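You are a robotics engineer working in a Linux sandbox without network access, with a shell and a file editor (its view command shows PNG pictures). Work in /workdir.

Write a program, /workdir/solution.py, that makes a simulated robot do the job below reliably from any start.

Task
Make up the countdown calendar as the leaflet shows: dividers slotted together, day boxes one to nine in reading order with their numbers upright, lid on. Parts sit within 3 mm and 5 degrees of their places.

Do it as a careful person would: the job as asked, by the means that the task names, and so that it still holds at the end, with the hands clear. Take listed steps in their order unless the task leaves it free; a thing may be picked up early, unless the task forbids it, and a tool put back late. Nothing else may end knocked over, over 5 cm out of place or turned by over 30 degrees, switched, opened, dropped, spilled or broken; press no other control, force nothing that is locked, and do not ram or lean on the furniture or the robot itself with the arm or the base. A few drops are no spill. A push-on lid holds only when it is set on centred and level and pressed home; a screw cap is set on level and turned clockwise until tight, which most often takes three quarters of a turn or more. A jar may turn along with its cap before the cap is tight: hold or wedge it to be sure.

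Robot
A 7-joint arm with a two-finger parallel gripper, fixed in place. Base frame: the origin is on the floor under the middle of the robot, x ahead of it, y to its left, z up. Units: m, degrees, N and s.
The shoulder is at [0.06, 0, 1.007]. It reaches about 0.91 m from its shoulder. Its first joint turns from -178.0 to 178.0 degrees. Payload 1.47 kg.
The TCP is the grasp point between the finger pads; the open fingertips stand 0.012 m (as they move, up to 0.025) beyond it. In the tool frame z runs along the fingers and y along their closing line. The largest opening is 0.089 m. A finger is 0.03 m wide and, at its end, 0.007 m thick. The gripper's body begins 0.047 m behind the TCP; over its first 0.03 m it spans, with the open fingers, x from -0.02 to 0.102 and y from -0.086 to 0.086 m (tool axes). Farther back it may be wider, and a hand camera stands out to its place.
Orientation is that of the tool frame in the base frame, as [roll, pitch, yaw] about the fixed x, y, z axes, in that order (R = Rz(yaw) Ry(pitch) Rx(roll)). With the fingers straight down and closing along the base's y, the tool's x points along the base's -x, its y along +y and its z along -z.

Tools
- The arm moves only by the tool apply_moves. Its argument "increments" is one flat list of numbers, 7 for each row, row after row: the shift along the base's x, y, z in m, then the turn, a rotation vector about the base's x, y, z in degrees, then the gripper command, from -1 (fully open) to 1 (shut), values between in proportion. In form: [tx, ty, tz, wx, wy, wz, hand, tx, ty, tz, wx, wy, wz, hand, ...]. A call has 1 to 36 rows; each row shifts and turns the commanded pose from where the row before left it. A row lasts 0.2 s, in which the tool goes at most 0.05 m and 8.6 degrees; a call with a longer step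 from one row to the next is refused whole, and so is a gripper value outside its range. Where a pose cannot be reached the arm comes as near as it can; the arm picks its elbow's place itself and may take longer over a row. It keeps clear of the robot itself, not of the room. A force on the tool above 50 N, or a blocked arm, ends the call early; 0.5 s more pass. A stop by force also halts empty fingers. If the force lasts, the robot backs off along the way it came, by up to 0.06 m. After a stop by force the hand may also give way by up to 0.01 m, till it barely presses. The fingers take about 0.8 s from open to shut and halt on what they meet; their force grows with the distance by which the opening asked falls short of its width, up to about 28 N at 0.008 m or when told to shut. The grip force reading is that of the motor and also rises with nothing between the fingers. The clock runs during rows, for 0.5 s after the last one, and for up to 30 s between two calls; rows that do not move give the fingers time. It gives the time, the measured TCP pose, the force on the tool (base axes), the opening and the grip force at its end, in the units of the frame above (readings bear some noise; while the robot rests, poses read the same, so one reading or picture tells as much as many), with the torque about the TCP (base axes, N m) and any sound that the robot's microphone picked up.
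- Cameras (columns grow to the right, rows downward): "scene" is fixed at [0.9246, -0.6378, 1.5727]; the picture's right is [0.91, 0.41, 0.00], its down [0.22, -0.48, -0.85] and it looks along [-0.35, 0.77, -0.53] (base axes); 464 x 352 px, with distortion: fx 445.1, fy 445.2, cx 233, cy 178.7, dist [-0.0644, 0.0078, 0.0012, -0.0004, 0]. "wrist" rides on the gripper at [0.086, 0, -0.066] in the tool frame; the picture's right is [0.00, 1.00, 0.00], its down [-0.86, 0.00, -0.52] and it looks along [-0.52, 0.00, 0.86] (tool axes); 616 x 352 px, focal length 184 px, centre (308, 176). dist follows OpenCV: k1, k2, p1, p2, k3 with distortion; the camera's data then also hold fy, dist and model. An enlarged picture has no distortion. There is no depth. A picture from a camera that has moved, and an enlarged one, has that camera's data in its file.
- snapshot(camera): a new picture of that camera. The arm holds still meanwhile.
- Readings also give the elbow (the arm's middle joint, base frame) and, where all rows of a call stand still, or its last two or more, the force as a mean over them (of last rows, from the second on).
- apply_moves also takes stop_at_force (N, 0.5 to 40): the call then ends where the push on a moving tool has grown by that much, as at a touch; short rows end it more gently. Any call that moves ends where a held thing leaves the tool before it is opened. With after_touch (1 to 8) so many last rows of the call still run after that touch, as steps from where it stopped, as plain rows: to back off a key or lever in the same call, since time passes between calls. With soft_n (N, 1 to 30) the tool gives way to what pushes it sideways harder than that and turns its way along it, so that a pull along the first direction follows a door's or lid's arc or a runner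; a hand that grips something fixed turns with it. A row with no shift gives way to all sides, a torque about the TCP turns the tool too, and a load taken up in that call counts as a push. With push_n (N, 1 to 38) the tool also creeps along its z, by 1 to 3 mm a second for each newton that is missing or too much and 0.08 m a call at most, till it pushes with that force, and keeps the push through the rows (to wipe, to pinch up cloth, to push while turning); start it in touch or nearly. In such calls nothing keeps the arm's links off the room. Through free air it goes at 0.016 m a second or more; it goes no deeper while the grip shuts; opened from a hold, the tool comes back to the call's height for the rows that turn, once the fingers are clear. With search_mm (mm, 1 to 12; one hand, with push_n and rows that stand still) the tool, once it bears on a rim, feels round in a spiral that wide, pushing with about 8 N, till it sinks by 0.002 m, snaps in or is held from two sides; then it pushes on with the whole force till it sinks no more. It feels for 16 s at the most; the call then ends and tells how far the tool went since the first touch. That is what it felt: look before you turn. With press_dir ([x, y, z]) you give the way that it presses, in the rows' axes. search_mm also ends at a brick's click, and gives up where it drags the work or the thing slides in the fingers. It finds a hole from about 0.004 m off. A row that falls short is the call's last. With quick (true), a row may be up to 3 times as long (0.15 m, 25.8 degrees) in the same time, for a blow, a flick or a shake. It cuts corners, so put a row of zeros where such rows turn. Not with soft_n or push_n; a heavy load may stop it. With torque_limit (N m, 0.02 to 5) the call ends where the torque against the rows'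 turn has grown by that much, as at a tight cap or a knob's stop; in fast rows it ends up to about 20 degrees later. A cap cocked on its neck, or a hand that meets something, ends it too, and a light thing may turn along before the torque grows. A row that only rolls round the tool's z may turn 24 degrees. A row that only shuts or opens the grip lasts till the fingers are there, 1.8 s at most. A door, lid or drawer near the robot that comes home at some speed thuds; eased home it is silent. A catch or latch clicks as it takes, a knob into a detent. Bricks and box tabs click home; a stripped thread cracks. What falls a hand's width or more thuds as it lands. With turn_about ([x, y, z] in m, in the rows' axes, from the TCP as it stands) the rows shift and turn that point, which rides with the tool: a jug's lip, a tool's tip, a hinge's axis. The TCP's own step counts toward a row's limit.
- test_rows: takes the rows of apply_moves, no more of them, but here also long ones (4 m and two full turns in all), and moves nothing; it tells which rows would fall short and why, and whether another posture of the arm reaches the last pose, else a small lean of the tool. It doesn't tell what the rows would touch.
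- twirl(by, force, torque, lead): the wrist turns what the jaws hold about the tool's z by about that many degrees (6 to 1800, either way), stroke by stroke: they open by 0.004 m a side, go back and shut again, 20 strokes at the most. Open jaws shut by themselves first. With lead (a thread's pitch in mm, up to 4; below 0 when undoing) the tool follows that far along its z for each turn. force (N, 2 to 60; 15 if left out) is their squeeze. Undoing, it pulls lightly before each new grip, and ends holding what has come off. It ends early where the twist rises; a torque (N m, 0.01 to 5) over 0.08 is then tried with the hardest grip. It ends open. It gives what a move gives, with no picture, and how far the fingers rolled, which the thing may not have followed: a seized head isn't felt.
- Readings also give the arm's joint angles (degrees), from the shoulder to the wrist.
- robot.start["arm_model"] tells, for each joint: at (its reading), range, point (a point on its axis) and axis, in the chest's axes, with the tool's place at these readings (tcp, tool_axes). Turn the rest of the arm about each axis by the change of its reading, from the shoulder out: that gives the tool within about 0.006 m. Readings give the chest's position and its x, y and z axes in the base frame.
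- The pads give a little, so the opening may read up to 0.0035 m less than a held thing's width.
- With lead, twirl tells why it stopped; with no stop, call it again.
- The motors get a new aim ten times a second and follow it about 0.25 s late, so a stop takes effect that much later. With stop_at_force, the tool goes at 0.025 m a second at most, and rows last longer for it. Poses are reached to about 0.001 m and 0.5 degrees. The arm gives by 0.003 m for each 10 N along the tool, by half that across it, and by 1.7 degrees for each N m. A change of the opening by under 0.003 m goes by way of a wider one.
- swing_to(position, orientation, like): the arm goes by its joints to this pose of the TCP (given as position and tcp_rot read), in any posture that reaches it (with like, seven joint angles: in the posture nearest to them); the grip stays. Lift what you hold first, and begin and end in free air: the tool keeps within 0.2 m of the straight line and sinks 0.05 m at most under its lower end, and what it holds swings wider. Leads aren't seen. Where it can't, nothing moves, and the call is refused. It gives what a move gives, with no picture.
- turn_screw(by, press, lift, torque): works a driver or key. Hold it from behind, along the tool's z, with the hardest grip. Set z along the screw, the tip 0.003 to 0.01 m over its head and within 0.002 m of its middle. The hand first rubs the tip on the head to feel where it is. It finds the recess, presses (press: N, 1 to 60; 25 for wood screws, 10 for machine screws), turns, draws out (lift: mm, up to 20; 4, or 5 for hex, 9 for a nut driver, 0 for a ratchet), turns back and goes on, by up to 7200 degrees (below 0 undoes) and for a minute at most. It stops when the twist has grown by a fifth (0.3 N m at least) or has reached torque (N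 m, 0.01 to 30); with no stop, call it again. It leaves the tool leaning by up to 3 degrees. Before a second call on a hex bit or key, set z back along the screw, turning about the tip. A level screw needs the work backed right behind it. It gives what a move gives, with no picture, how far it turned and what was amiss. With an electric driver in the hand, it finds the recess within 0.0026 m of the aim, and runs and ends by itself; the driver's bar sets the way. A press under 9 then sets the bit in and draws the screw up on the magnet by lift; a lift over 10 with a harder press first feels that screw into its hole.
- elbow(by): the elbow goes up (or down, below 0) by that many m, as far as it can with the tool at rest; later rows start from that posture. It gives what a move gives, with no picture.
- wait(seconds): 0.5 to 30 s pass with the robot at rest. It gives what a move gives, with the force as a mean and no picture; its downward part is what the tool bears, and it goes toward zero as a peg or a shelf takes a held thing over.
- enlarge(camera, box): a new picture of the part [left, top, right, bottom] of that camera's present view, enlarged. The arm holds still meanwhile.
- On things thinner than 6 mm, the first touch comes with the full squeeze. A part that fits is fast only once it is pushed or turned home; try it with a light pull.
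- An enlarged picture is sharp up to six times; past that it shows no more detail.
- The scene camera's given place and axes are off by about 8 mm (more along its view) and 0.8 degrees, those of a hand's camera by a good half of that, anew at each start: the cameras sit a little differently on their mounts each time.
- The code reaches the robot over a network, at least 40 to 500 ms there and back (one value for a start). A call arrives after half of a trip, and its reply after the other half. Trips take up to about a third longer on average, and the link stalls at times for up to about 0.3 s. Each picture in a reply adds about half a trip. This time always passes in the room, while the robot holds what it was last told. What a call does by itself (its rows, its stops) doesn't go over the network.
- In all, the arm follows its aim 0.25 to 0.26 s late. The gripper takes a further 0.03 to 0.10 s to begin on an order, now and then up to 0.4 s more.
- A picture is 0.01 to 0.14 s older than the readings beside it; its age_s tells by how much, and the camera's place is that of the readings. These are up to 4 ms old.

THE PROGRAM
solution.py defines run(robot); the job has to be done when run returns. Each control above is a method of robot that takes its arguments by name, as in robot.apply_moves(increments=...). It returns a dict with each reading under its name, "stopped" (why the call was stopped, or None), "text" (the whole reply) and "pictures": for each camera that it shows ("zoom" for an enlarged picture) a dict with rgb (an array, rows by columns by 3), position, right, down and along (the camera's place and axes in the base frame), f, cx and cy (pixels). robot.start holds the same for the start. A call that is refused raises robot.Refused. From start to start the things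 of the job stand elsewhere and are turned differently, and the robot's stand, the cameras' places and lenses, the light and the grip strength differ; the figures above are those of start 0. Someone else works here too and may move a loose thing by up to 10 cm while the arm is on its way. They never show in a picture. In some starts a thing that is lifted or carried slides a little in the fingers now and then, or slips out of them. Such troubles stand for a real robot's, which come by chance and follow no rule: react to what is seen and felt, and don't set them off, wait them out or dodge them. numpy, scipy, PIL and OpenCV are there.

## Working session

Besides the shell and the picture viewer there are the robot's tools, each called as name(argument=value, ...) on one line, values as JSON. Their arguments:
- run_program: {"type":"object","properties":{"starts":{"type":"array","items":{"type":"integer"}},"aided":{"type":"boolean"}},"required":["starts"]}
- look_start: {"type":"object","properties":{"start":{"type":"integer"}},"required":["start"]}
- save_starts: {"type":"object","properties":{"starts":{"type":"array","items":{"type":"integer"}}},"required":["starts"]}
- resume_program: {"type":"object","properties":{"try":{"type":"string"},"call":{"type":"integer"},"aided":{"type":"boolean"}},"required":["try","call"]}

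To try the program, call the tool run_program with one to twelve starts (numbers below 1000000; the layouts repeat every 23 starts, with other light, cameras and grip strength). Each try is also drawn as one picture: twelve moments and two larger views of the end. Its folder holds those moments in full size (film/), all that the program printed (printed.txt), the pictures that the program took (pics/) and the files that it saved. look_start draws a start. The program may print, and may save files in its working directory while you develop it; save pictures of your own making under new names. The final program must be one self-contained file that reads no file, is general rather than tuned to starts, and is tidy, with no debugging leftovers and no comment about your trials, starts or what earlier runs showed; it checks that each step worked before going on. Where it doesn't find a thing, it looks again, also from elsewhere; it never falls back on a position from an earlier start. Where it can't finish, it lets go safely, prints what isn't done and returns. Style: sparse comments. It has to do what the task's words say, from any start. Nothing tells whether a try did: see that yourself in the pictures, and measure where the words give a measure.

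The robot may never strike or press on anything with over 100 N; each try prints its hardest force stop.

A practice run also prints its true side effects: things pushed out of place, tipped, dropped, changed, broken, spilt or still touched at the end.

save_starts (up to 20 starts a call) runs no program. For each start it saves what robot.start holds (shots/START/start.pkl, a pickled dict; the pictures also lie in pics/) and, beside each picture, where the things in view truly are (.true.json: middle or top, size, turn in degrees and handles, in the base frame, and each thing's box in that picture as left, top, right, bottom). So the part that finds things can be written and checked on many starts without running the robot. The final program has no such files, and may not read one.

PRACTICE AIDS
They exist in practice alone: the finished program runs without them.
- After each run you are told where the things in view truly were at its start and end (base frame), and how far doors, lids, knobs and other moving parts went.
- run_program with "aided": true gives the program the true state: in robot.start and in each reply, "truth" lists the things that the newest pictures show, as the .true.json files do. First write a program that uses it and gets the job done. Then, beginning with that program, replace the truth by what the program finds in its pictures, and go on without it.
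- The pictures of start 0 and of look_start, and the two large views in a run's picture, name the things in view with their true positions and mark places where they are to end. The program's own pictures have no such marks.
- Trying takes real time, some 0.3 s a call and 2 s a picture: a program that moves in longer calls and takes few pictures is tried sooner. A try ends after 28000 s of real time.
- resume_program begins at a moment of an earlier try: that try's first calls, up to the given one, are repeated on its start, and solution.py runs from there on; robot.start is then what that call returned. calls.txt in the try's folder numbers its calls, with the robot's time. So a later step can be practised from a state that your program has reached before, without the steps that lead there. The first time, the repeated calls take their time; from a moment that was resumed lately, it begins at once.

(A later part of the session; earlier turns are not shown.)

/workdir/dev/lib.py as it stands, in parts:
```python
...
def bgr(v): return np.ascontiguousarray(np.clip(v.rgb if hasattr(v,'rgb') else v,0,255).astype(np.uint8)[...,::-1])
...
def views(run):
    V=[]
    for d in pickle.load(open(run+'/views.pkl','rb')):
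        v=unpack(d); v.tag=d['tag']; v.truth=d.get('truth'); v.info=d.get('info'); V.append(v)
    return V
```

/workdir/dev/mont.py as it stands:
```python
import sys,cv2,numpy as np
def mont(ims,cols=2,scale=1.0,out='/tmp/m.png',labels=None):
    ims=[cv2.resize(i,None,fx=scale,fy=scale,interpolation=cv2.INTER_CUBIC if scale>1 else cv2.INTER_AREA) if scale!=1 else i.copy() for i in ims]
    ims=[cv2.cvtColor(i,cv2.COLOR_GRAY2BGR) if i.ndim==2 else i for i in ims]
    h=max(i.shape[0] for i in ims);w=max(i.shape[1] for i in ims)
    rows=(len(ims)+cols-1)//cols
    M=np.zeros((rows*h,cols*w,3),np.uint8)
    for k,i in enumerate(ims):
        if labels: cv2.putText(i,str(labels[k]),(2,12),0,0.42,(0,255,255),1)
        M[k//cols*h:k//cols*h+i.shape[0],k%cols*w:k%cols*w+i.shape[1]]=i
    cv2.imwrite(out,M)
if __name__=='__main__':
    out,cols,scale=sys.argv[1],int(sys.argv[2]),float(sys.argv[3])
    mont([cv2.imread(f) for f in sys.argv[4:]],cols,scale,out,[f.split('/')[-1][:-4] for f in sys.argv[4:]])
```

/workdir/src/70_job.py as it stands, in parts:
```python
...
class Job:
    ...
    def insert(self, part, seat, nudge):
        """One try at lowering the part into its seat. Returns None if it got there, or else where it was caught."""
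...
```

```bash
cd /workdir && cat src/60_parts.py src/70_job.py
```

```text
class Setback(Exception):
    """A step went wrong in a way that a new look and a new try can mend."""


def pinch(point, yaw, lean, width):
    """The tool with its fingertips' middle at the point, leaning about the closing line with the camera's side up."""
    R = rz(yaw) @ DOWN @ turn([0, lean, 0])
    return Pose(point - fingertip(width) * R[:, 2], R)


def knob_pinch(base, yaw, lean, width):
    """A grasp of a knob that keeps the fingertips' lower corner just clear of its base."""
    aside = rz(yaw) @ [-0.006 * np.clip(lean / 25, -1, 1), 0, 0.015 * abs(np.sin(np.radians(lean)))]
    return pinch(base + aside, yaw, lean, width)


class Part:
    """A thing to be put into the case.

    seats are its right poses in the case's frame. gates are the heights above the seat at which it enters a narrow
    place, each with the way to keep to there. centre is the point that the fingers close on."""
    centre = np.zeros(3)

    def __init__(self, job):
        self.job, self.arm = job, job.arm
        self.near = None

    def gripped(self, held):
        """The pose in the tool's frame after the pads have centred and squared the part."""
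        axis = held.R[:, 2]
        R = turn(np.degrees(np.cross(axis, unit(axis * [1, 0, 1])))) @ held.R
        return Pose(held(self.centre) * [1, 0, 1] - R @ self.centre, R)


class Divider(Part):
    width, gap, standoff, hover, force = CARD_THICK, 0.016, 0.040, 0.012, 3.0
    shape = corners(CARD_HALF, CARD_THICK / 2, -CARD_HEIGHT, 0)
    gates = [(CASE_DEPTH, np.zeros(3))]
    play = np.array([1.0, 0.0])

    def __init__(self, job, kind, side):
        super().__init__(job)
        self.kind, self.paint, self.name = kind, card_paint(kind, job.white), f"{kind} divider"
        frame = Pose(R=rz(0 if kind == "brown" else 90))
        self.seats = [frame @ Pose([0, side * PITCH / 2, CARD_HEIGHT - CASE_DEPTH], rz(a)) for a in (0, 180)]
        self.blocks = [(self.seats[0].raised(-CARD_HEIGHT / 2), np.array([CARD_HALF, CARD_THICK / 2, CARD_HEIGHT / 2]))]

    def locate(self):
        rack, kinds = self.job.find_rack()
        if self.kind not in kinds:
            raise Setback(f"no {self.name} stands in the rack")
        return rack @ Pose([0, RACK_SLOTS[kinds.index(self.kind)], 0])

    def grasps(self):
        for yaw in (0, 180):
            for lean in (0, 5, 10, 15, 20, 25, 30, 35):
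                for along in (0, -0.006, 0.006):
                    grasp = pinch(np.array([along, 0, -0.014]), yaw, lean, self.width)
                    for roll in (0, -4, 4):
                        yield lean + 1500 * abs(along) + 2 * abs(roll), Pose(R=turn([roll, 0, 0])) @ grasp

    def confirm(self, pose):
        pose, support = fit_card(self.arm.look(pose(self.shape), 20), pose, self.paint)
        return pose if support > 0.5 else None

    def gripped(self, held):
        normal = held.R[:, 1] * np.sign(held.R[1, 1])
        return Pose(held.p * [1, 0, 1], turn(np.degrees(np.cross(normal, [0, 1, 0]))) @ held.R)

    def in_hand(self, held, wide):
        pose = self.arm.pose @ held
        for side in (1, -1):
            self.arm.look(pose(corners(0.008, 0.004, -0.002, 0) + [side * CARD_HALF, 0, 0]), 2)
        return held

    def seated(self, seat):
        self.arm.move(self.arm.aim.raised(0.02))
        pose, support = fit_card(self.arm.look(seat(self.shape), 20), seat, self.paint)
        return support > 0.4 and np.linalg.norm(pose.p - seat.p) < 0.003


class DayBox(Part):
    width, gap, standoff, hover, force = 2 * KNOB_RADIUS, 0.028, 0.040, 0.012, 2.5
    shape = corners(BOX_HALF, BOX_HALF, -BOX_HEIGHT, 0)
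    centre = KNOB_AT + 0.006 * UP
    play = np.ones(2)

    def __init__(self, job, number):
        super().__init__(job)
        self.paint, self.name = BoxPaint(number, job.white), f"day box {number}"
        cell = np.array([(number - 1) % 3 - 1, 1 - (number - 1) // 3, 0])
        self.seats = [Pose(PITCH * cell + (BOX_HEIGHT - CASE_DEPTH) * UP)]
        self.gates = [(CASE_DEPTH - LINER_DROP, -0.001 * cell)] * int(cell.any()) + [(CARD_HEIGHT, 0.0004 * cell)]
        self.blocks = [(self.seats[0].raised(-BOX_HEIGHT / 2), np.array([BOX_HALF, BOX_HALF, BOX_HEIGHT / 2])),
                       (self.seats[0] @ Pose(self.centre), np.array([KNOB_RADIUS, KNOB_RADIUS, KNOB_HEIGHT / 2]))]
        self.view = None

    def spot(self, views, count):
        plan = Plan(self.job.board.raised(BOX_HEIGHT - 0.004), 0.56, 0.34, 0.0025)
        return [point + 0.004 * UP for score, point in spot_box(views, self.paint, plan, count) if score > 0.12]

    def places(self):
        if self.near is not None:
            yield self.near
        yield from self.spot(self.job.overview, 3)
        yield from self.spot(self.job.look_over(), 6)

    def locate(self):
        for near in self.places():
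            self.view = self.job.look_at(near + corners(0.05, 0.05, -0.02, 0), 0.18)
            if self.view is None:
                continue
            pose, support = find_box(self.view, self.paint, near, 0.025)
            if support > 0.55 and number_by_colour(self.view, pose, self.job.white) == self.paint.number:
                return pose
        raise Setback(f"{self.name} was not found")

    def grasps(self):
        for yaw in range(0, 360, 15):
            for lean in (0, 6, 12, 18, 24, 30, 36, 42, -10, -20):
                cost = 1.5 * abs(lean) + 0.1 * abs(wrap(yaw, 90))
                yield cost, knob_pinch(KNOB_AT + 0.002 * UP, yaw, lean, self.width)

    def confirm(self, pose):
        view = self.arm.look(pose(self.shape), 20)
        alone, support = fit_box([view], pose, self.paint, (4, 4, 2, 2, 2, 4))
        both, agreement = fit_box([view, self.view], alone, self.paint, reaches=(0.0015, 0.001, 0.0007))
        return both if min(support, agreement) > 0.5 else None

    def in_hand(self, held, wide):
        tool = self.arm.pose
        view = self.arm.look((tool @ held)(self.shape), 20)
        best = (None, 0.45)
        for slide, pitch, spin in [(0, 0, 0), (4, 0, 0), (0, 12, 0), (0, -12, 0), (0, 0, 12), (0, 0, -12)]:
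            start = held.moved([0, 0, slide / 1000], [0, pitch, spin])
            pose, support = fit_box([view], tool @ self.gripped(start), self.paint, (2, 0.3, 2, 0.4, 4, 4), axes=tool.R)
            if support > best[1]:
                best = (tool.inv() @ pose, support)
            if support > 0.75:
                break
        return best[0]

    def seated(self, seat):
        view = self.arm.look(seat(self.shape), 20)
        pose, support = fit_box([view], seat, self.paint, (2, 2, 1, 1, 1, 2), (0.002, 0.0012, 0.001),
                                hidden=lambda points: points[:, 2] < seat.p[2] - 0.003)
        return support > 0.3 and np.linalg.norm(pose.p - seat.p) < 0.003


class Lid(Part):
    name = "lid"
    width, gap, standoff, hover, force = 2 * LID_KNOB_RADIUS, 0.042, 0.065, 0.05, 3.0
    shape = corners(LID_HALF, LID_HALF, -LID_THICK, 0)
    centre = 0.012 * UP
    seats = [Pose((LID_THICK - LINER_DROP) * UP, rz(a)) for a in (0, 90, 180, 270)]
    gates = [(LINER_DROP, np.zeros(3))]
    play = np.ones(2)
    blocks = []
    view = None

    def spot(self, views):
        found = [spot_lid(view, self.job.board.raised(LID_THICK), 0.5, 0.26, self.job.white) for view in views]
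        return [pose.p for score, pose in sorted(found, key=lambda f: -f[0]) if score > 0.15]

    def places(self):
        if self.near is not None:
            yield self.near
        yield from self.spot(self.job.look_over())

    def locate(self):
        for near in self.places():
            self.view = self.job.look_at(near + corners(0.11, 0.11, 0, 0), 0.26)
            if self.view is None:
                continue
            score, pose = spot_lid(self.view, Pose(near), 0.03, 0.03, self.job.white)
            pose, support = fit_lid([self.view], pose, self.job.white)
            if score > 0.2 and support > 0.4:
                return pose
        raise Setback("the lid was not found")

    def grasps(self):
        for yaw in range(15, 360, 30):
            for lean in (0, 6, 12, 18, 24, 30):
                yield 1.5 * lean + 0.1 * abs(wrap(yaw - 45, 90)), knob_pinch(0.004 * UP, yaw, lean, self.width)

    def confirm(self, pose):
        view = self.arm.look()
        alone, support = fit_lid([view], pose, self.job.white)
        both, agreement = fit_lid([view, self.view], alone, self.job.white, reaches=(0.002, 0.0012, 0.001))
        return both if min(support, agreement) > 0.35 else None

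    def in_hand(self, held, wide):
        tool = self.arm.pose
        pose, support = fit_lid([wide], tool @ held, self.job.white, (1, 0.3, 1, 0.3, 1, 2), axes=tool.R)
        return tool.inv() @ pose if support > 0.3 else held

    def seated(self, seat):
        """Presses on each corner; all four have to lie low."""
        arm = self.arm
        for corner in seat(corners(0.058, 0.058, 0, 0)[::2][[0, 1, 3, 2]]):
            touch = pinch(corner, heading(arm.outward(corner)) - 180, 0, 0)
            self.job.travel(touch.raised(0.012), self.job.case.p[2] + 0.06, grip=SHUT)
            arm.move(touch.raised(-0.004), speed=0.001, stop_at_force=5)
            if arm.pose.p[2] - touch.p[2] > 0.0025:
                return False
        return True


def distance_to(blocks, points):
    """The least distance from these points to any of the blocks; negative inside one."""
    least = np.inf
    for pose, half in blocks:
        q = np.abs((points - pose.p) @ pose.R) - half
        least = min(least, (np.linalg.norm(np.maximum(q, 0), axis=1) + np.minimum(q.max(1), 0)).min())
    return least


def wall_blocks():
    wall = Pose([0, (RIM_OUT + RIM_IN) / 2, -CASE_HEIGHT / 2]), np.array([RIM_OUT, (RIM_OUT - RIM_IN) / 2, CASE_HEIGHT / 2])
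    liner = Pose([0, (RIM_IN + LINER_IN) / 2, -CASE_HEIGHT / 2 - LINER_DROP]), np.array([RIM_IN, 0.002, CASE_HEIGHT / 2])
    return [(Pose(R=rz(a)) @ pose, half) for pose, half in (wall, liner) for a in (0, 90, 180, 270)]


class Job:
    def __init__(self, robot):
        self.robot, self.arm = robot, Arm(robot)
        self.board = self.case = self.rack = self.white = self.holding = None
        self.overview = []
        self.blocks = wall_blocks()

    # Moving

    @property
    def clear_height(self):
        """How high the TCP has to be to pass over everything with what it holds."""
        rim = self.board.p[2] + CASE_HEIGHT
        if self.holding is None:
            return rim + 0.045
        part, held = self.holding
        return rim + 0.014 + max(0.031, self.arm.aim.p[2] - (self.arm.aim @ held)(part.shape)[:, 2].min())

    def check_hold(self):
        if self.holding is not None and self.arm.opening < 0.5 * self.holding[0].width:
            part, held = self.holding
            self.holding = None
            part.near = flat((self.arm.pose @ held).p) + (self.board.p[2] - part.shape[:, 2].min()) * UP
            raise Setback(f"the {part.name} slipped out of the fingers")

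    def go(self, goal, **options):
        arrived = self.arm.move(goal, **options)
        if not arrived:
            reason = self.arm.stopped
            self.arm.move(rest=2)
            self.check_hold()
            raise Setback(f"a move was stopped: {reason}")
        self.check_hold()

    def travel(self, goal, height=0.0, grip=None):
        """Up, across and down."""
        arm = self.arm
        height = max(height, self.clear_height)
        pace = dict(speed=0.03, spin=6.0) if self.holding else {}
        if arm.aim.p[2] < height - 0.003:
            self.go(arm.aim.raised(height - arm.aim.p[2]), speed=0.02)
        self.go(goal.raised(max(height - goal.p[2], 0)), grip=grip, rest=1, **pace)
        if goal.p[2] < height - 0.001:
            self.go(goal, speed=0.005, stop_at_force=6)

    def look_at(self, points, distance):
        """A picture of these points from nearly straight above, or None if the arm can't get there."""
        middle = points.mean(0)
        eyes = [(0.5 * abs(slant - 12) + 200 * extra, middle + (distance + extra) * turn(slant * rz(a)[:, 0])[:, 2])
                for slant in (12, 24) for a in range(0, 360, 45) for extra in (0, 0.06)]
        pose = self.arm.viewpoint(points, eyes, self.clear_height)
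        if pose is None:
            return None
        self.travel(pose, grip=SHUT)
        return self.arm.look(points)

    # Finding the work

    def find_board(self):
        arm, start = self.arm, self.robot.start["pictures"]
        views = [View(start["scene"]), arm.view(start["wrist"])]
        level = arm.shoulder[2] - 0.26
        self.board, share = find_board(views, level, arm.shoulder)
        for swing in (-40, 0, 40, 80):
            if share > 0.25:
                return
            eye = flat(arm.shoulder) + 0.4 * rz(swing)[:, 0] + (level + 0.36) * UP
            arm.move(hand_pose(eye, swing - 180, -20 * rz(swing)[:, 1]), rest=1)
            views.append(arm.look())
            self.board, share = find_board(views, level, arm.shoulder)
        if share < 0.15:
            raise Trouble("the project board was not found")

    def look_over(self):
        """Three pictures along the board."""
        arm, board = self.arm, self.board
        R = hand_pose(board.p, board.yaw - 90, 25 * board.R[:, 0]).R
        stations = sorted((board([x, -0.02, 0.35]) for x in (-0.28, 0.28)), key=lambda p: np.linalg.norm(p - arm.aim.p))
        self.overview = []
        for eye in (stations[0], np.mean(stations, 0), stations[1]):
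            pose = Pose(eye - R @ arm.mount.p, R)
            while not arm.reaches(pose) and np.linalg.norm(flat(pose.p - arm.shoulder)) > 0.4:
                pose = pose.moved(-0.01 * arm.outward(pose.p))
            self.travel(pose, grip=SHUT)
            self.overview.append(arm.look())
        return self.overview

    def spot_case(self, heights):
        near = self.board.raised(CASE_HEIGHT)
        score, case = spot_case(self.overview[1], near, 0.17, range(0, 90, 3), heights)
        for view, x in zip(self.overview[::2], (1, -1)):
            if score < 0.09:
                below = Pose(flat(view.cam.p) + near.p[2] * UP, near.R)
                score, case = max((score, case), spot_case(view, below, 0.17, range(0, 90, 3), heights), key=lambda f: f[0])
        if score < 0.06:
            raise Setback("the case was not found")
        return case

    def calibrate(self):
        """Learns where the hand camera truly sits by looking at the case's rim with the hand turned many ways."""
        arm = self.arm
        self.board, _ = find_board(self.look_over(), self.board.p[2], arm.shoulder)
        case = self.spot_case(np.arange(-0.04, 0.041, 0.01))
        views = []
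        for roll, height, lean, ahead in ((0, 0.16, 0, 0.04), (60, 0.14, -18, -0.03), (140, 0.10, 0, 0.02),
                                          (60, 0.09, 0, 0.02), (-60, 0.14, -18, -0.03), (-140, 0.10, 0, 0.02)):
            frame = rz(heading(arm.outward(case.p)) - 180 - roll)
            pose = hand_pose(case.p + frame @ [ahead, 0, height], heading(frame[:, 0]), lean * frame[:, 1])
            while not arm.reaches(pose) and np.linalg.norm(flat(pose.p - arm.shoulder)) > 0.5:
                pose = pose.moved(-0.01 * arm.outward(pose.p))
            self.travel(pose)
            views.append(arm.look(case(corners(0.1, 0.1, 0, 0))))
        mount, case, error = calibrate(views + self.overview, arm.mount, case)
        if error > 0.4:
            raise Setback("the pictures of the case do not agree")
        arm.mount, self.case, self.white = mount, case, rim_white(views, case)
        self.board, _ = find_board(self.overview, case.p[2] - CASE_HEIGHT, arm.shoulder)

    def find_label(self):
        """Turns the case's frame so that the label is at its front."""
        arm = self.arm
        walls = [self.case @ Pose(R=rz(a)) for a in (0, 90, 180, 270)]
        shares = []
        for wall in sorted(walls, key=lambda wall: -wall.R[:, 1] @ arm.outward(wall.p)):
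            points = wall(corners(RIM_OUT, 0, -CASE_HEIGHT, 0) + [0, -RIM_OUT, 0])
            eyes = [(200 * abs(x) + 100 * z, wall([x, -RIM_OUT - y, z]))
                    for x in (0, -0.06, 0.06) for y, z in ((0.10, 0.16), (0.07, 0.18), (0.10, 0.24))]
            pose = arm.viewpoint(points, eyes, self.clear_height)
            if pose is not None:
                self.travel(pose)
                shares.append((label_share(arm.look(points), wall, self.white), wall))
                if shares[-1][0] > 0.55:
                    break
        share, wall = max(shares, key=lambda s: s[0], default=(0, None))
        if share < 0.3:
            raise Setback("the case's label was not found")
        self.case = wall

    def find_case(self):
        """Finds the case anew after it has been moved."""
        self.look_over()
        case = self.spot_case([0])
        view = self.look_at(case(corners(0.1, 0.1, 0, 0)), 0.24)
        if view is None:
            raise Setback("the case is out of reach")
        case, support = fit_case(view, spot_case(view, case, 0.02, (-3, -1, 1, 3), [0])[1])
        if support < 0.4:
            raise Setback("the case was not found")
        self.case = case
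        self.find_label()

    def find_rack(self):
        for _ in range(2):
            if self.rack is None:
                score, self.rack = max((spot_rack(view, self.board, self.white, self.case) for view in self.overview),
                                       key=lambda f: f[0])
            view = self.look_at(self.rack(corners(0.09, 0.085, 0, 0)), 0.22)
            if view is not None:
                _, rack = spot_rack(view, self.board, self.white, self.case)
                rack, kinds, worth = fit_rack(view, rack, self.white)
                if worth > 0.5:
                    self.rack = rack
                    return rack, kinds
            self.rack = None
            self.look_over()
        raise Setback("the rack with the dividers was not found")

    # Planning

    def clearance(self, tool, opening):
        points = tool(hand_points(opening))
        return min(distance_to(self.blocks, self.case.inv()(points)), points[:, 2].min() - self.board.p[2] + BOARD_THICK)

    def trespass(self, tool):
        """How far the hand reaches into the room behind the board, where the leaflet leans."""
        points = self.board.inv()(tool(hand_points(0.02)))
        return max((points[:, 1] - BOARD_HALF[1] - 0.05 - 0.5 * points[:, 2])[np.abs(points[:, 0]) < 0.35].max(initial=0), 0)

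    def can_work(self, tool, rise, opening):
        return self.arm.reaches(tool) and self.arm.reaches(tool.raised(rise)) and self.clearance(tool, opening) > 0.0015

    def seat_for(self, part, held):
        """A seat that the part can be put into as it is held, or None."""
        tools = [(seat, self.case @ seat @ held.inv()) for seat in part.seats]
        tools.sort(key=lambda t: abs(self.arm.roll(t[1])))
        return next((seat for seat, tool in tools if self.can_work(tool, 0.07, part.width + 0.007)), None)

    def choose_grasp(self, part, pose):
        options = [(cost + 0.03 * abs(self.arm.roll(pose @ grasp)), grasp) for cost, grasp in part.grasps()]
        best = (np.inf, None)
        for cost, grasp in sorted(options, key=lambda option: option[0]):
            if cost >= best[0]:
                break
            if self.can_work(pose @ grasp, 0.08, part.gap + 0.002):
                cost += 1500 * self.trespass(pose @ grasp) + 60 * (self.seat_for(part, grasp.inv()) is None)
                best = min(best, (cost, grasp), key=lambda option: option[0])
        if best[1] is None:
            raise Setback(f"the {part.name} cannot be reached where it lies")
        return best[1]

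    # Handling

    def pick(self, part):
        arm = self.arm
        pose = part.locate()
        part.near = pose.p
        grasp = self.choose_grasp(part, pose)
        self.travel((pose @ grasp).raised(part.standoff), grip=grip_for(part.gap))
        arm.settle((pose @ grasp).raised(part.standoff), 0.0015)
        pose = part.confirm(pose)
        if pose is None:
            raise Setback(f"the {part.name} is no longer where it was seen")
        goal = pose @ grasp
        above = goal.moved(0.018 * pose.R[:, 2])
        self.go(above, speed=0.005, stop_at_force=4)
        arm.settle(above)
        if not arm.move(goal, speed=0.002, stop_at_force=3) and arm.pose.p[2] > goal.p[2] + 0.003:
            raise Setback(f"the fingers met something on their way to the {part.name}")
        arm.settle(goal, 0.001)
        arm.set_grip(SHUT)
        if abs(arm.opening - part.width) > min(0.003, 0.6 * part.width):
            self.let_go(part)
            raise Setback(f"the grasp of the {part.name} failed")
        self.holding = part, part.gripped(arm.pose.inv() @ pose)
        self.go(arm.aim.moved(0.02 * unit(pose.R[:, 2] + UP)), speed=0.004, stop_at_force=12)

    def let_go(self, part):
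        self.holding = None
        self.arm.move(grip=grip_for(self.arm.opening + 0.007), rest=2)
        self.arm.move(self.arm.aim.raised(0.025), speed=0.005)

    def sight(self, part):
        """Hovers over the part's seat and measures the case and the part in the hand. Returns the seat."""
        arm = self.arm
        for _ in range(4):
            held = self.holding[1]
            seat = self.seat_for(part, held)
            if seat is None:
                return None
            hover = (self.case @ seat @ held.inv()).raised(part.hover - seat.p[2] - part.shape[:, 2].min())
            if np.linalg.norm(flat(hover.p - arm.aim.p)) > 0.01:
                self.travel(hover, hover.p[2])
            self.go(hover, speed=0.01, rest=1)
            wide = arm.look()
            case, support = fit_case(wide, self.case)
            if support < 0.4:
                self.find_case()
                continue
            self.case = case
            held = part.in_hand(held, wide)
            self.check_hold()
            if held is None:
                return None
            self.holding = part, held
            if self.seat_for(part, held) is seat:
                return seat
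        return None

    def lower(self, goal, speed, force):
        """Lowers the held part to the goal. Returns None, or the point at which it bears on something."""
        arm = self.arm
        for _ in range(4):
            if arm.move(goal, speed=speed, stop_at_force=force):
                break
            self.check_hold()
            stop = arm.aim
            arm.move(stop.raised(-0.0008), speed=0.0004, rest=1)
            push, torque = arm.load()
            self.check_hold()
            if push[2] > 1.0:
                part, held = self.holding
                depth = (arm.pose @ held)(part.shape)[:, 2].min() - arm.pose.p[2]
                torque = torque - np.cross(depth * UP, push)
                return arm.pose.p + np.cross(UP, torque) / push[2] + depth * UP
        self.check_hold()
        return None

    def insert(self, part, seat, nudge):
        """One try at lowering the part into its seat. Returns None if it got there, or else where it was caught."""
        arm = self.arm
        goal = (self.case @ seat).moved(self.case.R @ nudge) @ self.holding[1].inv()
        legs = []
        for height, way in part.gates:
            lane = goal.moved(self.case.R @ way)
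            legs += [(lane.raised(height + 0.003), 0.0015, True), (lane.raised(max(height - 0.003, 0.002)), 0.0006, False)]
        legs += [(goal.raised(0.003), 0.0015, False), (goal.raised(-0.004), 0.0007, False)]
        for pose, speed, exact in legs:
            if pose.p[2] > arm.aim.p[2] + 0.001 and not exact:
                continue
            contact = self.lower(pose, speed, part.force)
            if contact is not None:
                return None if arm.pose.p[2] < goal.p[2] + 0.002 else contact
            if exact:
                arm.settle(pose)
        return None

    def place(self, part):
        arm = self.arm
        for _ in range(4):
            seat = self.sight(part)
            if seat is None:
                break
            nudge = np.zeros(3)
            for _ in range(3):
                contact = self.insert(part, seat, nudge)
                if contact is None:
                    self.let_go(part)
                    return self.case @ seat
                side = (self.case @ seat).inv()(contact)[:2] * part.play
                side = np.where(np.abs(side) > 0.45 * np.abs(side).max(), np.sign(side), 0) * (part.play > 0.5)
                nudge = nudge - 0.0008 * seat.R @ [*side, 0]
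                self.go(arm.aim.raised(0.004), speed=0.002)
        raise Trouble(f"the {part.name} does not go into its place")

    def install(self, part):
        for _ in range(6):
            try:
                if self.holding is None:
                    self.pick(part)
                seat = self.place(part)
                part.near = seat.p
                self.go(self.arm.aim.raised(0.02))
                if part.seated(seat):
                    self.blocks += part.blocks
                    return
            except Setback as setback:
                print(setback)
        raise Trouble(f"the {part.name} could not be put in its place")

    def prepare(self):
        self.find_board()
        for step in (self.calibrate, self.find_label):
            for tries_left in (2, 1, 0):
                try:
                    step()
                    break
                except Setback as setback:
                    if not tries_left:
                        raise Trouble(setback)


def run(robot):
    job = Job(robot)
    job.prepare()
    parts = [Divider(job, kind, side) for kind in ("brown", "grey") for side in (1, -1)]
    parts += [DayBox(job, number) for number in range(1, 10)] + [Lid(job)]
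    for part in parts:
        job.install(part)
    job.go(job.arm.aim.raised(0.12))
```

```bash
cd /workdir && cat dev/harness.py dev/lib.py dev/build.sh; ls runs shots | head -80
```

```text
import pickle,time,traceback
_DATA=[];_OUT=None;_CTX=['start'];_JOB=[None];_TRUTH=[None]
def _f(x):
    if isinstance(x,Pose): return 'P(%.1f %.1f %.1f y%.1f t%.1f)'%(*x.p*1e3,x.yaw if x.R[2,2]>0 else hand_angles(x)[0],min(x.tilt,180-x.tilt))
    if isinstance(x,np.ndarray): return '['+' '.join('%.1f'%v for v in x.ravel()[:8]*1e3)+']'
    if isinstance(x,(float,np.floating)): return '%.3g'%x
    if isinstance(x,(tuple,list)): return '('+' '.join(_f(v) for v in x)+')'
    if isinstance(x,View): return 'V%d'%getattr(x,'n',-1)
    if isinstance(x,Part): return x.name
    return str(x)
def _log(*a): print(*[_f(x) for x in a],file=_OUT,flush=True)
def _near(p,name):
    T=[t for t in (_TRUTH[0] or []) if t['name'].split()[-1]==name]
    if not T: return None
    return min(T,key=lambda t:np.linalg.norm(np.array(t['centre'])-p))
def _vs(part,pose):
    if pose is None or not _TRUTH[0]: return ''
    name,dz,per={'Divider':('divider',-.017,180),'DayBox':('box',-.0098,360),'Lid':('lid',.0075,90)}[type(part).__name__]
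    c=pose([0,0,dz]); t=_near(c,name)
    return 'no truth' if t is None else 'ERR %s yaw %.1f tilt %.1f/%s'%(_f(c-np.array(t['centre'])),wrap(pose.yaw-t['yaw'],per),pose.tilt,t['tilt'])
def _wrap(cls,name,show=None):
    f=getattr(cls,name)
    def g(self,*a,**k):
        _CTX.append(name); t0=time.process_time()
        try: r=f(self,*a,**k)
        except Exception as e:
            if not getattr(e,'seen',0): _log(' '*len(_CTX)+name,'RAISED',repr(e)[:200]); e.seen=1
            raise
        finally: _CTX.pop()
        if show:
            s=show(self,r,*a)
            if s is not None: _log(' '*len(_CTX)+name,*s,*(['cpu%.0f'%(time.process_time()-t0)] if time.process_time()-t0>8 else []))
        return r
    setattr(cls,name,g)
class _Spy:
    def __init__(s,r): s._r=r; s.start=r.start; s.n=0
    def __getattr__(s,n):
        f=getattr(s._r,n)
        def g(**k):
            r=f(**k); s.n+=1
            if r.get('truth') is not None and n in('snapshot','enlarge'): _TRUTH[0]=r['truth']
            st=r.get('stopped')
            if st and 'changed by as much' not in st: _log('   !!',s.n,st[:200],'open',r.get('opening'))
            for line in r['text'].split('\n'):
                if any(w in line for w in('sound','heard','click','thud','crack')): _log('   ~~',s.n,line[:150])
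            return r
        return g
_look=Arm.look
def _look2(self,*a,**k):
    v=_look(self,*a,**k); v.n=len(_DATA); j=_JOB[0]
    ok,buf=cv2.imencode('.png',v.rgb.astype(np.uint8))
    _DATA.append(dict(tag='/'.join(_CTX[1:]),png=buf,f=v.f[0],cx=v.centre[0]+.5,cy=v.centre[1]+.5,position=v.told.p,right=v.told.R[:,0],down=v.told.R[:,1],along=v.told.R[:,2],cam=(v.cam.p,v.cam.R),truth=_TRUTH[0],tool=(v.tool.p,v.tool.R),opening=v.opening,
        info=dict(call=self.robot.n,part=_PART[0],white=j.white,case=j.case and (j.case.p,j.case.R),board=j.board and (j.board.p,j.board.R),held=j.holding and (j.holding[1].p,j.holding[1].R))))
    return v
Arm.look=_look2
_PART=[None]
_inst=Job.install
def _inst2(self,part,*a):
    _PART[0]=part.name; _log('==',part.name,'call',self.robot.n,'view',len(_DATA)); return _inst(self,part,*a)
Job.install=_inst2
_SUP=[]
_fp=fit_pose
def fit_pose(*a,**k):
    r=_fp(*a,**k); _SUP.append(r[1]); return r
def _sup(n): return 'sup '+' '.join('%.2f'%s for s in _SUP[-n:])+' V%d'%(len(_DATA)-1)
_ls=label_share
def label_share(*a):
    r=_ls(*a); _log('  label',r); return r
_wrap(Job,'calibrate',lambda s,r:(s.case,'mount',s.arm.mount.p,'white',s.white,'board',s.board))
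_wrap(Job,'find_label',lambda s,r:(s.case,))
_wrap(Job,'find_case',lambda s,r:(s.case,))
_wrap(Job,'look_over',lambda s,r:('V%d'%(len(_DATA)-1),))
_wrap(Job,'find_rack',lambda s,r:r)
_wrap(Job,'choose_grasp',lambda s,r,part,pose:(r,))
_wrap(Job,'pick',lambda s,r,part:(s.holding[1].inv(),'open',s.arm.opening*1e3))
_wrap(Job,'sight')
_wrap(Job,'lower',lambda s,r,goal,*a:None if r is None else ('bears at',s.case.inv()(r),'part',s.case.inv()@s.arm.pose@s.holding[1],'F',s.arm.reading['mean force']))
_wrap(Job,'insert',lambda s,r,part,seat,nudge:('in' if r is None else 'CAUGHT','nudge',nudge,'off seat',(s.case@seat).inv()@s.arm.pose@s.holding[1]))
for _c in (Divider,DayBox,Lid):
    _wrap(_c,'locate',lambda s,r:(r,_vs(s,r),_sup(1)))
    _wrap(_c,'confirm',lambda s,r,p:(r,_vs(s,r),_sup(2)))
    _wrap(_c,'in_hand',lambda s,r,held,*a:(None,_sup(1)) if r is None else ('change',r.p-held.p,rotvec(r.R@held.R.T)/1e3,_vs(s,s.arm.pose@r),_sup(2)))
    _wrap(_c,'seated',lambda s,r,seat:(r,_vs(s,seat),_sup(1)))
_init=Job.__init__
def _init2(self,robot): _JOB[0]=self; _init(self,robot)
Job.__init__=_init2
_run=run
def run(robot):
    global _OUT
    _OUT=open('log.txt','w'); t0=time.time()
    try: _run(_Spy(robot))
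    except Exception: _log(traceback.format_exc()); raise
    finally:
        _log('END calls',_JOB[0].robot.n,'views',len(_DATA),'cpu',time.process_time())
        pickle.dump(_DATA,open('views.pkl','wb'))
import glob,pickle,sys,json,os
sys.path.insert(0,'/workdir/dev')
from mont import mont
for _f in sorted(glob.glob('/workdir/src/*.py')): exec(compile(open(_f).read(),_f,'exec'))
np.set_printoptions(precision=2,suppress=True,linewidth=200)
def unpack(d,mount=None):
    if 'png' in d: d['rgb']=cv2.imdecode(d['png'],1)
    v=View(d)
    if d.get('tool') is not None:
        v.tool=Pose(*d['tool']); v.opening=d['opening']
        if mount is not None: v.cam=v.tool@mount
        elif 'cam' in d: v.cam=Pose(*d['cam'])
    return v
def bgr(v): return np.ascontiguousarray(np.clip(v.rgb if hasattr(v,'rgb') else v,0,255).astype(np.uint8)[...,::-1])
def draw(im,uv,col=(0,0,255),s=1):
    for p in np.reshape(uv,(-1,2)):
        if np.all(np.abs(p)<5000): cv2.circle(im,(int(round((p[0]+.5)*s-.5)),int(round((p[1]+.5)*s-.5))),0 if s==1 else 1,col,-1)
    return im
def dataset(run):
    D=pickle.load(open(run+'/data.pkl','rb'));c=pickle.load(open(run+'/cal.pkl','rb'))
    M=Pose(*c['M']);V=[]
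    for d in D['views']:
        v=unpack(d,M);v.tag=d['tag'];v.at=d.get('at');v.truth=d.get('truth');V.append(v)
    return V,D['truth'],Pose(*c['C']),c['white'],Pose(*c['board'])
def views(run):
    V=[]
    for d in pickle.load(open(run+'/views.pkl','rb')):
        v=unpack(d); v.tag=d['tag']; v.truth=d.get('truth'); v.info=d.get('info'); V.append(v)
    return V
cd /workdir; cat src/*.py dev/harness.py $1 > solution.py; python3 -c "import ast;ast.parse(open('/workdir/solution.py').read())"
runs:
002_start1
004_start0
005_start0
006_start0
007_start2
008_start2
009_start0
009_start2
009_start4
010_start1
010_start11
010_start12
010_start15
010_start17
010_start3
010_start6
010_start8
011_start0
012_start0
013_start17
014_start17

shots:
0
1
10
11
12
13
14
15
16
17
18
19
2
20
21
22
23
24
25
26
27
28
29
3
30
31
4
5
6
7
8
9
```

```bash
cd /workdir && cat runs/014_start17/log.txt | cut -c1-220 | head -70; cat dev/mont.py; ls runs/014_start17
```

```text
  look_over V2
 calibrate P(533.7 208.6 809.7 y-45.0 t0.0) mount [81.6 0.2 -64.6] white [123.1 -243.9] board P(520.4 200.6 747.7 y-44.0 t0.0)
  label 0.91
 find_label P(533.7 208.6 809.7 y-45.0 t0.0)
== brown divider call 21 view 10
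   find_rack P(413.6 392.8 787.7 y-45.0 t0.0) (grey brown grey brown)
  locate P(399.4 378.7 787.7 y-45.0 t0.0) ERR [-0.6 0.7 -0.3] yaw -0.0 tilt 0.0/0 sup 0.84 V10
  choose_grasp P(0.0 0.0 11.5 y0.0 t0.0)
  confirm P(399.4 378.4 787.7 y-45.0 t0.0) ERR [-0.6 0.4 -0.3] yaw -0.0 tilt 0.0/0 sup 0.98 0.98 V11
 pick P(-0.2 -0.0 11.6 y0.0 t0.0) open 2
  in_hand change [0.0 0.0 0.0] [0.0 0.0 0.0] ERR [0.1 0.1 -0.4] yaw 0.0 tilt 0.2/0 sup 0.98 0.90 V14
  lower bears at [61.2 51.8 -54.3] part P(0.3 25.6 -20.3 y-180.0 t0.2) F (-2.78 -1.2 2.81)
 insert in nudge [0.0 0.0 0.0] off seat P(-0.3 -0.6 -0.3 y0.0 t0.2)
 seated True ERR [-0.5 -0.8 -0.1] yaw -0.0 tilt 0.0/0 sup 0.97 V15
== brown divider call 75 view 16
   find_rack P(413.9 392.5 787.7 y-45.0 t0.0) (grey None grey brown)
  locate P(456.3 434.9 787.7 y-45.0 t0.0) ERR [0.3 -0.1 -0.3] yaw -0.0 tilt 0.0/0 sup 0.97 V16
  choose_grasp P(0.0 0.0 11.5 y0.0 t0.0)
  confirm P(455.4 435.4 787.7 y-45.0 t0.0) ERR [-0.6 0.4 -0.3] yaw 0.0 tilt 0.0/0 sup 0.94 0.94 V17
 pick P(-0.1 0.0 11.7 y-0.0 t0.3) open 1.9
  in_hand change [0.0 0.0 0.0] [0.0 0.0 0.0] ERR [0.1 -0.4 5.3] yaw 0.1 tilt 0.5/0 sup 0.94 0.89 V20
  lower bears at [-5.2 -41.1 -49.1] part P(-0.0 -25.2 -14.7 y179.8 t0.3) F (0.9 0.2 3.32)
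 insert CAUGHT nudge [0.0 0.0 0.0] off seat P(0.0 0.2 5.3 y-0.2 t0.3)
  lower bears at [-67.0 -28.8 -48.8] part P(1.7 -25.3 -14.6 y-179.8 t0.2) F (-0.97 1.49 2.34)
 insert CAUGHT nudge [0.8 -0.0 0.0] off seat P(-1.7 0.3 5.4 y0.2 t0.2)
  lower bears at [-14.4 -29.1 -49.1] part P(1.1 -25.4 -14.8 y-179.9 t0.4) F (0.98 -0.6 2.99)
 insert CAUGHT nudge [1.6 -0.0 0.0] off seat P(-1.1 0.4 5.2 y0.1 t0.4)
  in_hand change [0.0 0.0 0.0] [0.0 0.0 0.0] ERR [0.1 -1.2 5.7] yaw 0.1 tilt 0.2/0 sup 0.89 0.91 V23
  lower bears at [-45.6 -69.8 -32.8] part P(-0.2 -25.8 1.4 y-179.9 t0.2) F (2.2 0.83 0.95)
 insert CAUGHT nudge [0.0 0.0 0.0] off seat P(0.2 0.8 21.4 y0.1 t0.2)
  lower bears at [-76.4 -6.7 -48.6] part P(0.1 -24.7 -14.5 y180.0 t0.1) F (-0.11 -1.35 2.65)
 insert CAUGHT nudge [0.8 -0.0 0.0] off seat P(-0.1 -0.3 5.5 y-0.0 t0.1)
  lower bears at [-13.8 -26.6 -48.8] part P(1.9 -26.0 -14.8 y-179.9 t0.1) F (-0.83 0.54 2.51)
 insert CAUGHT nudge [1.6 -0.0 0.0] off seat P(-1.9 1.0 5.2 y0.1 t0.1)
  in_hand change [0.0 0.0 0.0] [0.0 0.0 0.0] ERR [0.7 -1.1 5.0] yaw 0.1 tilt 0.2/0 sup 0.91 0.91 V26
  lower bears at [28.2 -16.7 -49.1] part P(0.4 -24.0 -14.8 y179.8 t0.2) F (-1.65 -1.1 2.92)
 insert CAUGHT nudge [0.0 0.0 0.0] off seat P(-0.4 -1.0 5.2 y-0.2 t0.2)
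  lower bears at [-52.3 -8.5 -49.0] part P(-0.6 -24.1 -14.9 y-179.8 t0.2) F (-0.12 -1.11 2.29)
 insert CAUGHT nudge [-0.8 0.0 0.0] off seat P(0.6 -0.9 5.1 y0.2 t0.2)
  lower bears at [-49.0 -29.0 -49.1] part P(-1.4 -24.6 -15.0 y-179.8 t0.2) F (0.82 -1.08 2.7)
 insert CAUGHT nudge [0.0 0.0 0.0] off seat P(1.4 -0.4 5.0 y0.2 t0.2)
  in_hand change [0.0 0.0 0.0] [0.0 0.0 0.0] ERR [0.7 -0.8 4.9] yaw -0.3 tilt 0.0/0 sup 0.91 0.91 V29
  lower bears at [-71.7 -25.3 -48.8] part P(-0.2 -24.4 -14.7 y-179.9 t0.1) F (-0.08 0.02 2.76)
 insert CAUGHT nudge [0.0 0.0 0.0] off seat P(0.2 -0.6 5.3 y0.1 t0.1)
  lower bears at [-22.1 -28.5 -49.0] part P(0.7 -25.2 -15.0 y-180.0 t0.0) F (0.31 0 2.32)
 insert CAUGHT nudge [0.8 -0.0 0.0] off seat P(-0.7 0.2 5.0 y0.0 t0.0)
  lower bears at [7.5 -8.6 -48.8] part P(2.4 -24.3 -14.8 y-180.0 t0.1) F (-2.29 -0.64 2.81)
 insert CAUGHT nudge [1.6 -0.0 0.0] off seat P(-2.4 -0.7 5.2 y0.0 t0.1)
Traceback (most recent call last):
  File "solution.py", line 1608, in run
    try: _run(_Spy(robot))
         ~~~~^^^^^^^^^^^^^
  File "solution.py", line 1514, in run
    job.install(part)
    ~~~~~~~~~~~^^^^^^
  File "solution.py", line 1576, in _inst2
    _PART[0]=part.name; _log('==',part.name,'call',self.robot.n,'view',len(_DATA)); return _inst(self,part,*a)
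                                                                                           ~~~~~^^^^^^^^^^^^^^
  File "solution.py", line 1486, in install
    seat = self.place(part)
  File "solution.py", line 1479, in place
    raise Trouble(f"the {part.name} does not go into its place")
<run_path>.Trouble: the brown divider does not go into its place

END calls 313 views 30 cpu 18
import sys,cv2,numpy as np
def mont(ims,cols=2,scale=1.0,out='/tmp/m.png',labels=None):
    ims=[cv2.resize(i,None,fx=scale,fy=scale,interpolation=cv2.INTER_CUBIC if scale>1 else cv2.INTER_AREA) if scale!=1 else i.copy() for i in ims]
    ims=[cv2.cvtColor(i,cv2.COLOR_GRAY2BGR) if i.ndim==2 else i for i in ims]
    h=max(i.shape[0] for i in ims);w=max(i.shape[1] for i in ims)
    rows=(len(ims)+cols-1)//cols
    M=np.zeros((rows*h,cols*w,3),np.uint8)
    for k,i in enumerate(ims):
        if labels: cv2.putText(i,str(labels[k]),(2,12),0,0.42,(0,255,255),1)
        M[k//cols*h:k//cols*h+i.shape[0],k%cols*w:k%cols*w+i.shape[1]]=i
    cv2.imwrite(out,M)
if __name__=='__main__':
    out,cols,scale=sys.argv[1],int(sys.argv[2]),float(sys.argv[3])
    mont([cv2.imread(f) for f in sys.argv[4:]],cols,scale,out,[f.split('/')[-1][:-4] for f in sys.argv[4:]])
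calls.txt
film
film.png
log.txt
pics
printed.txt
solution.py
views.pkl
```

```bash
cd /workdir && cat > /tmp/a.py <<'E'
import sys; sys.path.insert(0,'/workdir/dev')
exec(open('/workdir/dev/lib.py').read())
V=views('runs/014_start17')
for i,v in enumerate(V): print(i,v.tag,v.info['call'],v.f[0])
mont([bgr(V[i]) for i in (12,13,14,18,19,20)],2)
E
python3 /tmp/a.py
```

```text
0 calibrate/look_over 2 183.9
1 calibrate/look_over 4 183.9
2 calibrate/look_over 6 183.9
3 calibrate 8 317.3
4 calibrate 10 323.6
5 calibrate 12 266.4
6 calibrate 14 265.3
7 calibrate 16 311.2
8 calibrate 18 262.0
9 find_label 21 653.8
10 pick/locate/find_rack 23 344.3
11 pick/confirm 27 291.6
12 sight 42 183.9
13 sight/in_hand 43 1110.5
14 sight/in_hand 44 1097.0
15 seated 75 323.6
16 pick/locate/find_rack 77 355.6
17 pick/confirm 81 295.6
18 sight 96 183.9
19 sight/in_hand 97 1097.0
20 sight/in_hand 98 1097.0
21 sight 141 183.9
22 sight/in_hand 142 1097.0
23 sight/in_hand 143 1097.0
24 sight 201 183.9
25 sight/in_hand 202 1097.0
26 sight/in_hand 203 1097.0
27 sight 250 183.9
28 sight/in_hand 251 1097.0
29 sight/in_hand 252 1097.0
```

View /tmp/m.png

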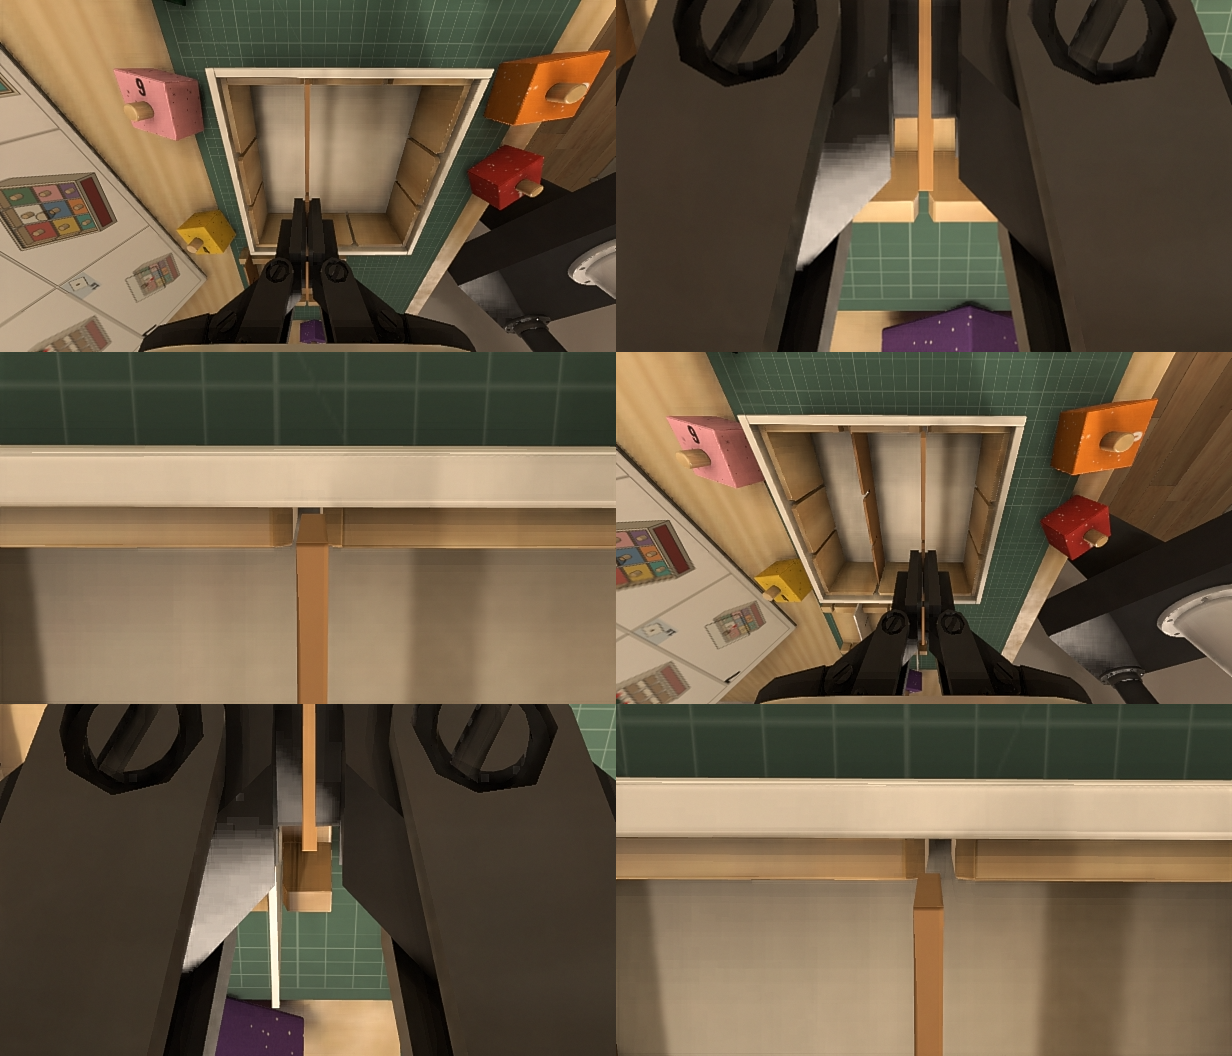

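```bash
cd /workdir && for d in runs/*; do echo $d $(stat -c '%y' $d/solution.py | cut -c12-19) $(stat -c '%y' $d/film.png | cut -c12-19) $(wc -l < $d/calls.txt) $(tail -1 $d/calls.txt | cut -c1-80) $(ls $d/pics | wc -l); done; sed -n 24,80p runs/014_start17/calls.txt | cut -c1-150; ls -la --time-style=full-iso runs/014_start17/pics | head -20
```

```text
runs/002_start1 4
runs/004_start0 18:12:11 00:00:00 12 12 8.3 s enlarge 22
runs/005_start0 18:13:33 00:00:00 16 16 8.6 s enlarge 32
runs/006_start0 18:15:54 00:00:00 37 37 41.4 s enlarge 48
runs/007_start2 18:18:56 00:00:00 70 70 55.5 s test_rows 50
runs/008_start2 18:21:14 00:00:00 163 163 155.0 s apply_moves 4
runs/009_start0 18:25:49 00:00:00 25 25 34.2 s enlarge 30
runs/009_start2 18:25:50 00:00:00 25 25 28.4 s enlarge 30
runs/009_start4 18:25:50 00:00:00 26 26 46.6 s enlarge 30
runs/010_start1 18:30:11 00:00:00 83 83 108.9 s wait 46
runs/010_start11 18:30:11 00:00:00 83 83 130.1 s wait 46
runs/010_start12 18:29:50 00:00:00 83 83 102.6 s wait 46
runs/010_start15 18:30:13 00:00:00 83 83 116.2 s wait 46
runs/010_start17 18:29:52 00:00:00 83 83 133.8 s wait 46
runs/010_start3 18:29:50 00:00:00 83 83 112.4 s wait 46
runs/010_start6 18:29:52 00:00:00 83 83 114.5 s wait 46
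runs/010_start8 18:30:12 00:00:00 83 83 113.4 s wait 46
runs/011_start0 18:43:25 00:00:00 40 40 56.9 s apply_moves 4
runs/012_start0 18:45:16 00:00:00 54 54 104.1 s apply_moves 4
runs/013_start17 18:48:15 00:00:00 422 422 680.4 s wait 162
runs/014_start17 19:30:24 00:00:00 313 313 610.8 s apply_moves 64
24 64.5 s apply_moves
25 66.1 s apply_moves
26 67.3 s apply_moves
27 67.6 s enlarge
28 69.6 s apply_moves
29 70.8 s apply_moves
30 72.0 s apply_moves
31 73.2 s apply_moves
32 76.1 s apply_moves
33 77.3 s apply_moves
34 78.6 s apply_moves
35 79.9 s apply_moves
36 81.2 s apply_moves
37 83.2 s apply_moves
38 84.6 s apply_moves
39 91.6 s apply_moves
40 92.6 s apply_moves
41 93.8 s apply_moves
42 94.2 s snapshot
43 94.7 s enlarge
44 95.1 s enlarge
45 97.3 s apply_moves
46 98.6 s apply_moves
47 99.9 s apply_moves
48 101.1 s apply_moves
49 104.1 s apply_moves
50 106.7 s apply_moves
51 108.3 s apply_moves
52 109.7 s wait
53 110.9 s wait
54 112.2 s wait
55 114.5 s apply_moves
56 116.1 s apply_moves
57 117.4 s wait
58 118.7 s wait
59 120.0 s wait
60 125.3 s apply_moves
61 126.9 s apply_moves
62 128.2 s wait
63 129.5 s wait
64 130.8 s wait
65 131.8 s apply_moves
66 133.9 s apply_moves
67 135.6 s apply_moves
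68 136.9 s wait
69 138.2 s wait
70 139.6 s wait
71 141.2 s apply_moves
72 143.2 s apply_moves
73 144.3 s apply_moves
74 145.4 s apply_moves
75 145.7 s enlarge
76 149.5 s apply_moves
77 149.8 s enlarge
78 154.7 s apply_moves
79 156.3 s apply_moves
80 157.5 s apply_moves
total 8724
drwxr-xr-x 2 agent agent   4096 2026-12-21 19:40:54.560823983 +0000 .
drwxr-xr-x 4 agent agent   4096 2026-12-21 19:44:32.026059993 +0000 ..
-rw-r--r-- 1 agent agent    274 1970-01-01 00:00:00.000000000 +0000 000_scene.json
-rw-r--r-- 1 agent agent 221027 1970-01-01 00:00:00.000000000 +0000 000_scene.png
-rw-r--r-- 1 agent agent    197 1970-01-01 00:00:00.000000000 +0000 000_wrist.json
-rw-r--r-- 1 agent agent 308899 1970-01-01 00:00:00.000000000 +0000 000_wrist.png
-rw-r--r-- 1 agent agent    202 1970-01-01 00:00:00.000000000 +0000 003_wrist.json
-rw-r--r-- 1 agent agent 279468 1970-01-01 00:00:00.000000000 +0000 003_wrist.png
-rw-r--r-- 1 agent agent    200 1970-01-01 00:00:00.000000000 +0000 005_wrist.json
-rw-r--r-- 1 agent agent 278346 1970-01-01 00:00:00.000000000 +0000 005_wrist.png
-rw-r--r-- 1 agent agent    202 1970-01-01 00:00:00.000000000 +0000 008_wrist.json
-rw-r--r-- 1 agent agent 298710 1970-01-01 00:00:00.000000000 +0000 008_wrist.png
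-rw-r--r-- 1 agent agent    200 1970-01-01 00:00:00.000000000 +0000 011_zoom.json
-rw-r--r-- 1 agent agent 325597 1970-01-01 00:00:00.000000000 +0000 011_zoom.png
-rw-r--r-- 1 agent agent    201 1970-01-01 00:00:00.000000000 +0000 013_zoom.json
-rw-r--r-- 1 agent agent 309624 1970-01-01 00:00:00.000000000 +0000 013_zoom.png
-rw-r--r-- 1 agent agent    196 1970-01-01 00:00:00.000000000 +0000 016_zoom.json
-rw-r--r-- 1 agent agent 318560 1970-01-01 00:00:00.000000000 +0000 016_zoom.png
-rw-r--r-- 1 agent agent    201 1970-01-01 00:00:00.000000000 +0000 018_zoom.jsonstat: cannot statx 'runs/002_start1/solution.py': No such file or directory
stat: cannot statx 'runs/002_start1/film.png': No such file or directory
bash: runs/002_start1/calls.txt: No such file or directory
tail: cannot open 'runs/002_start1/calls.txt' for reading: No such file or directory
```

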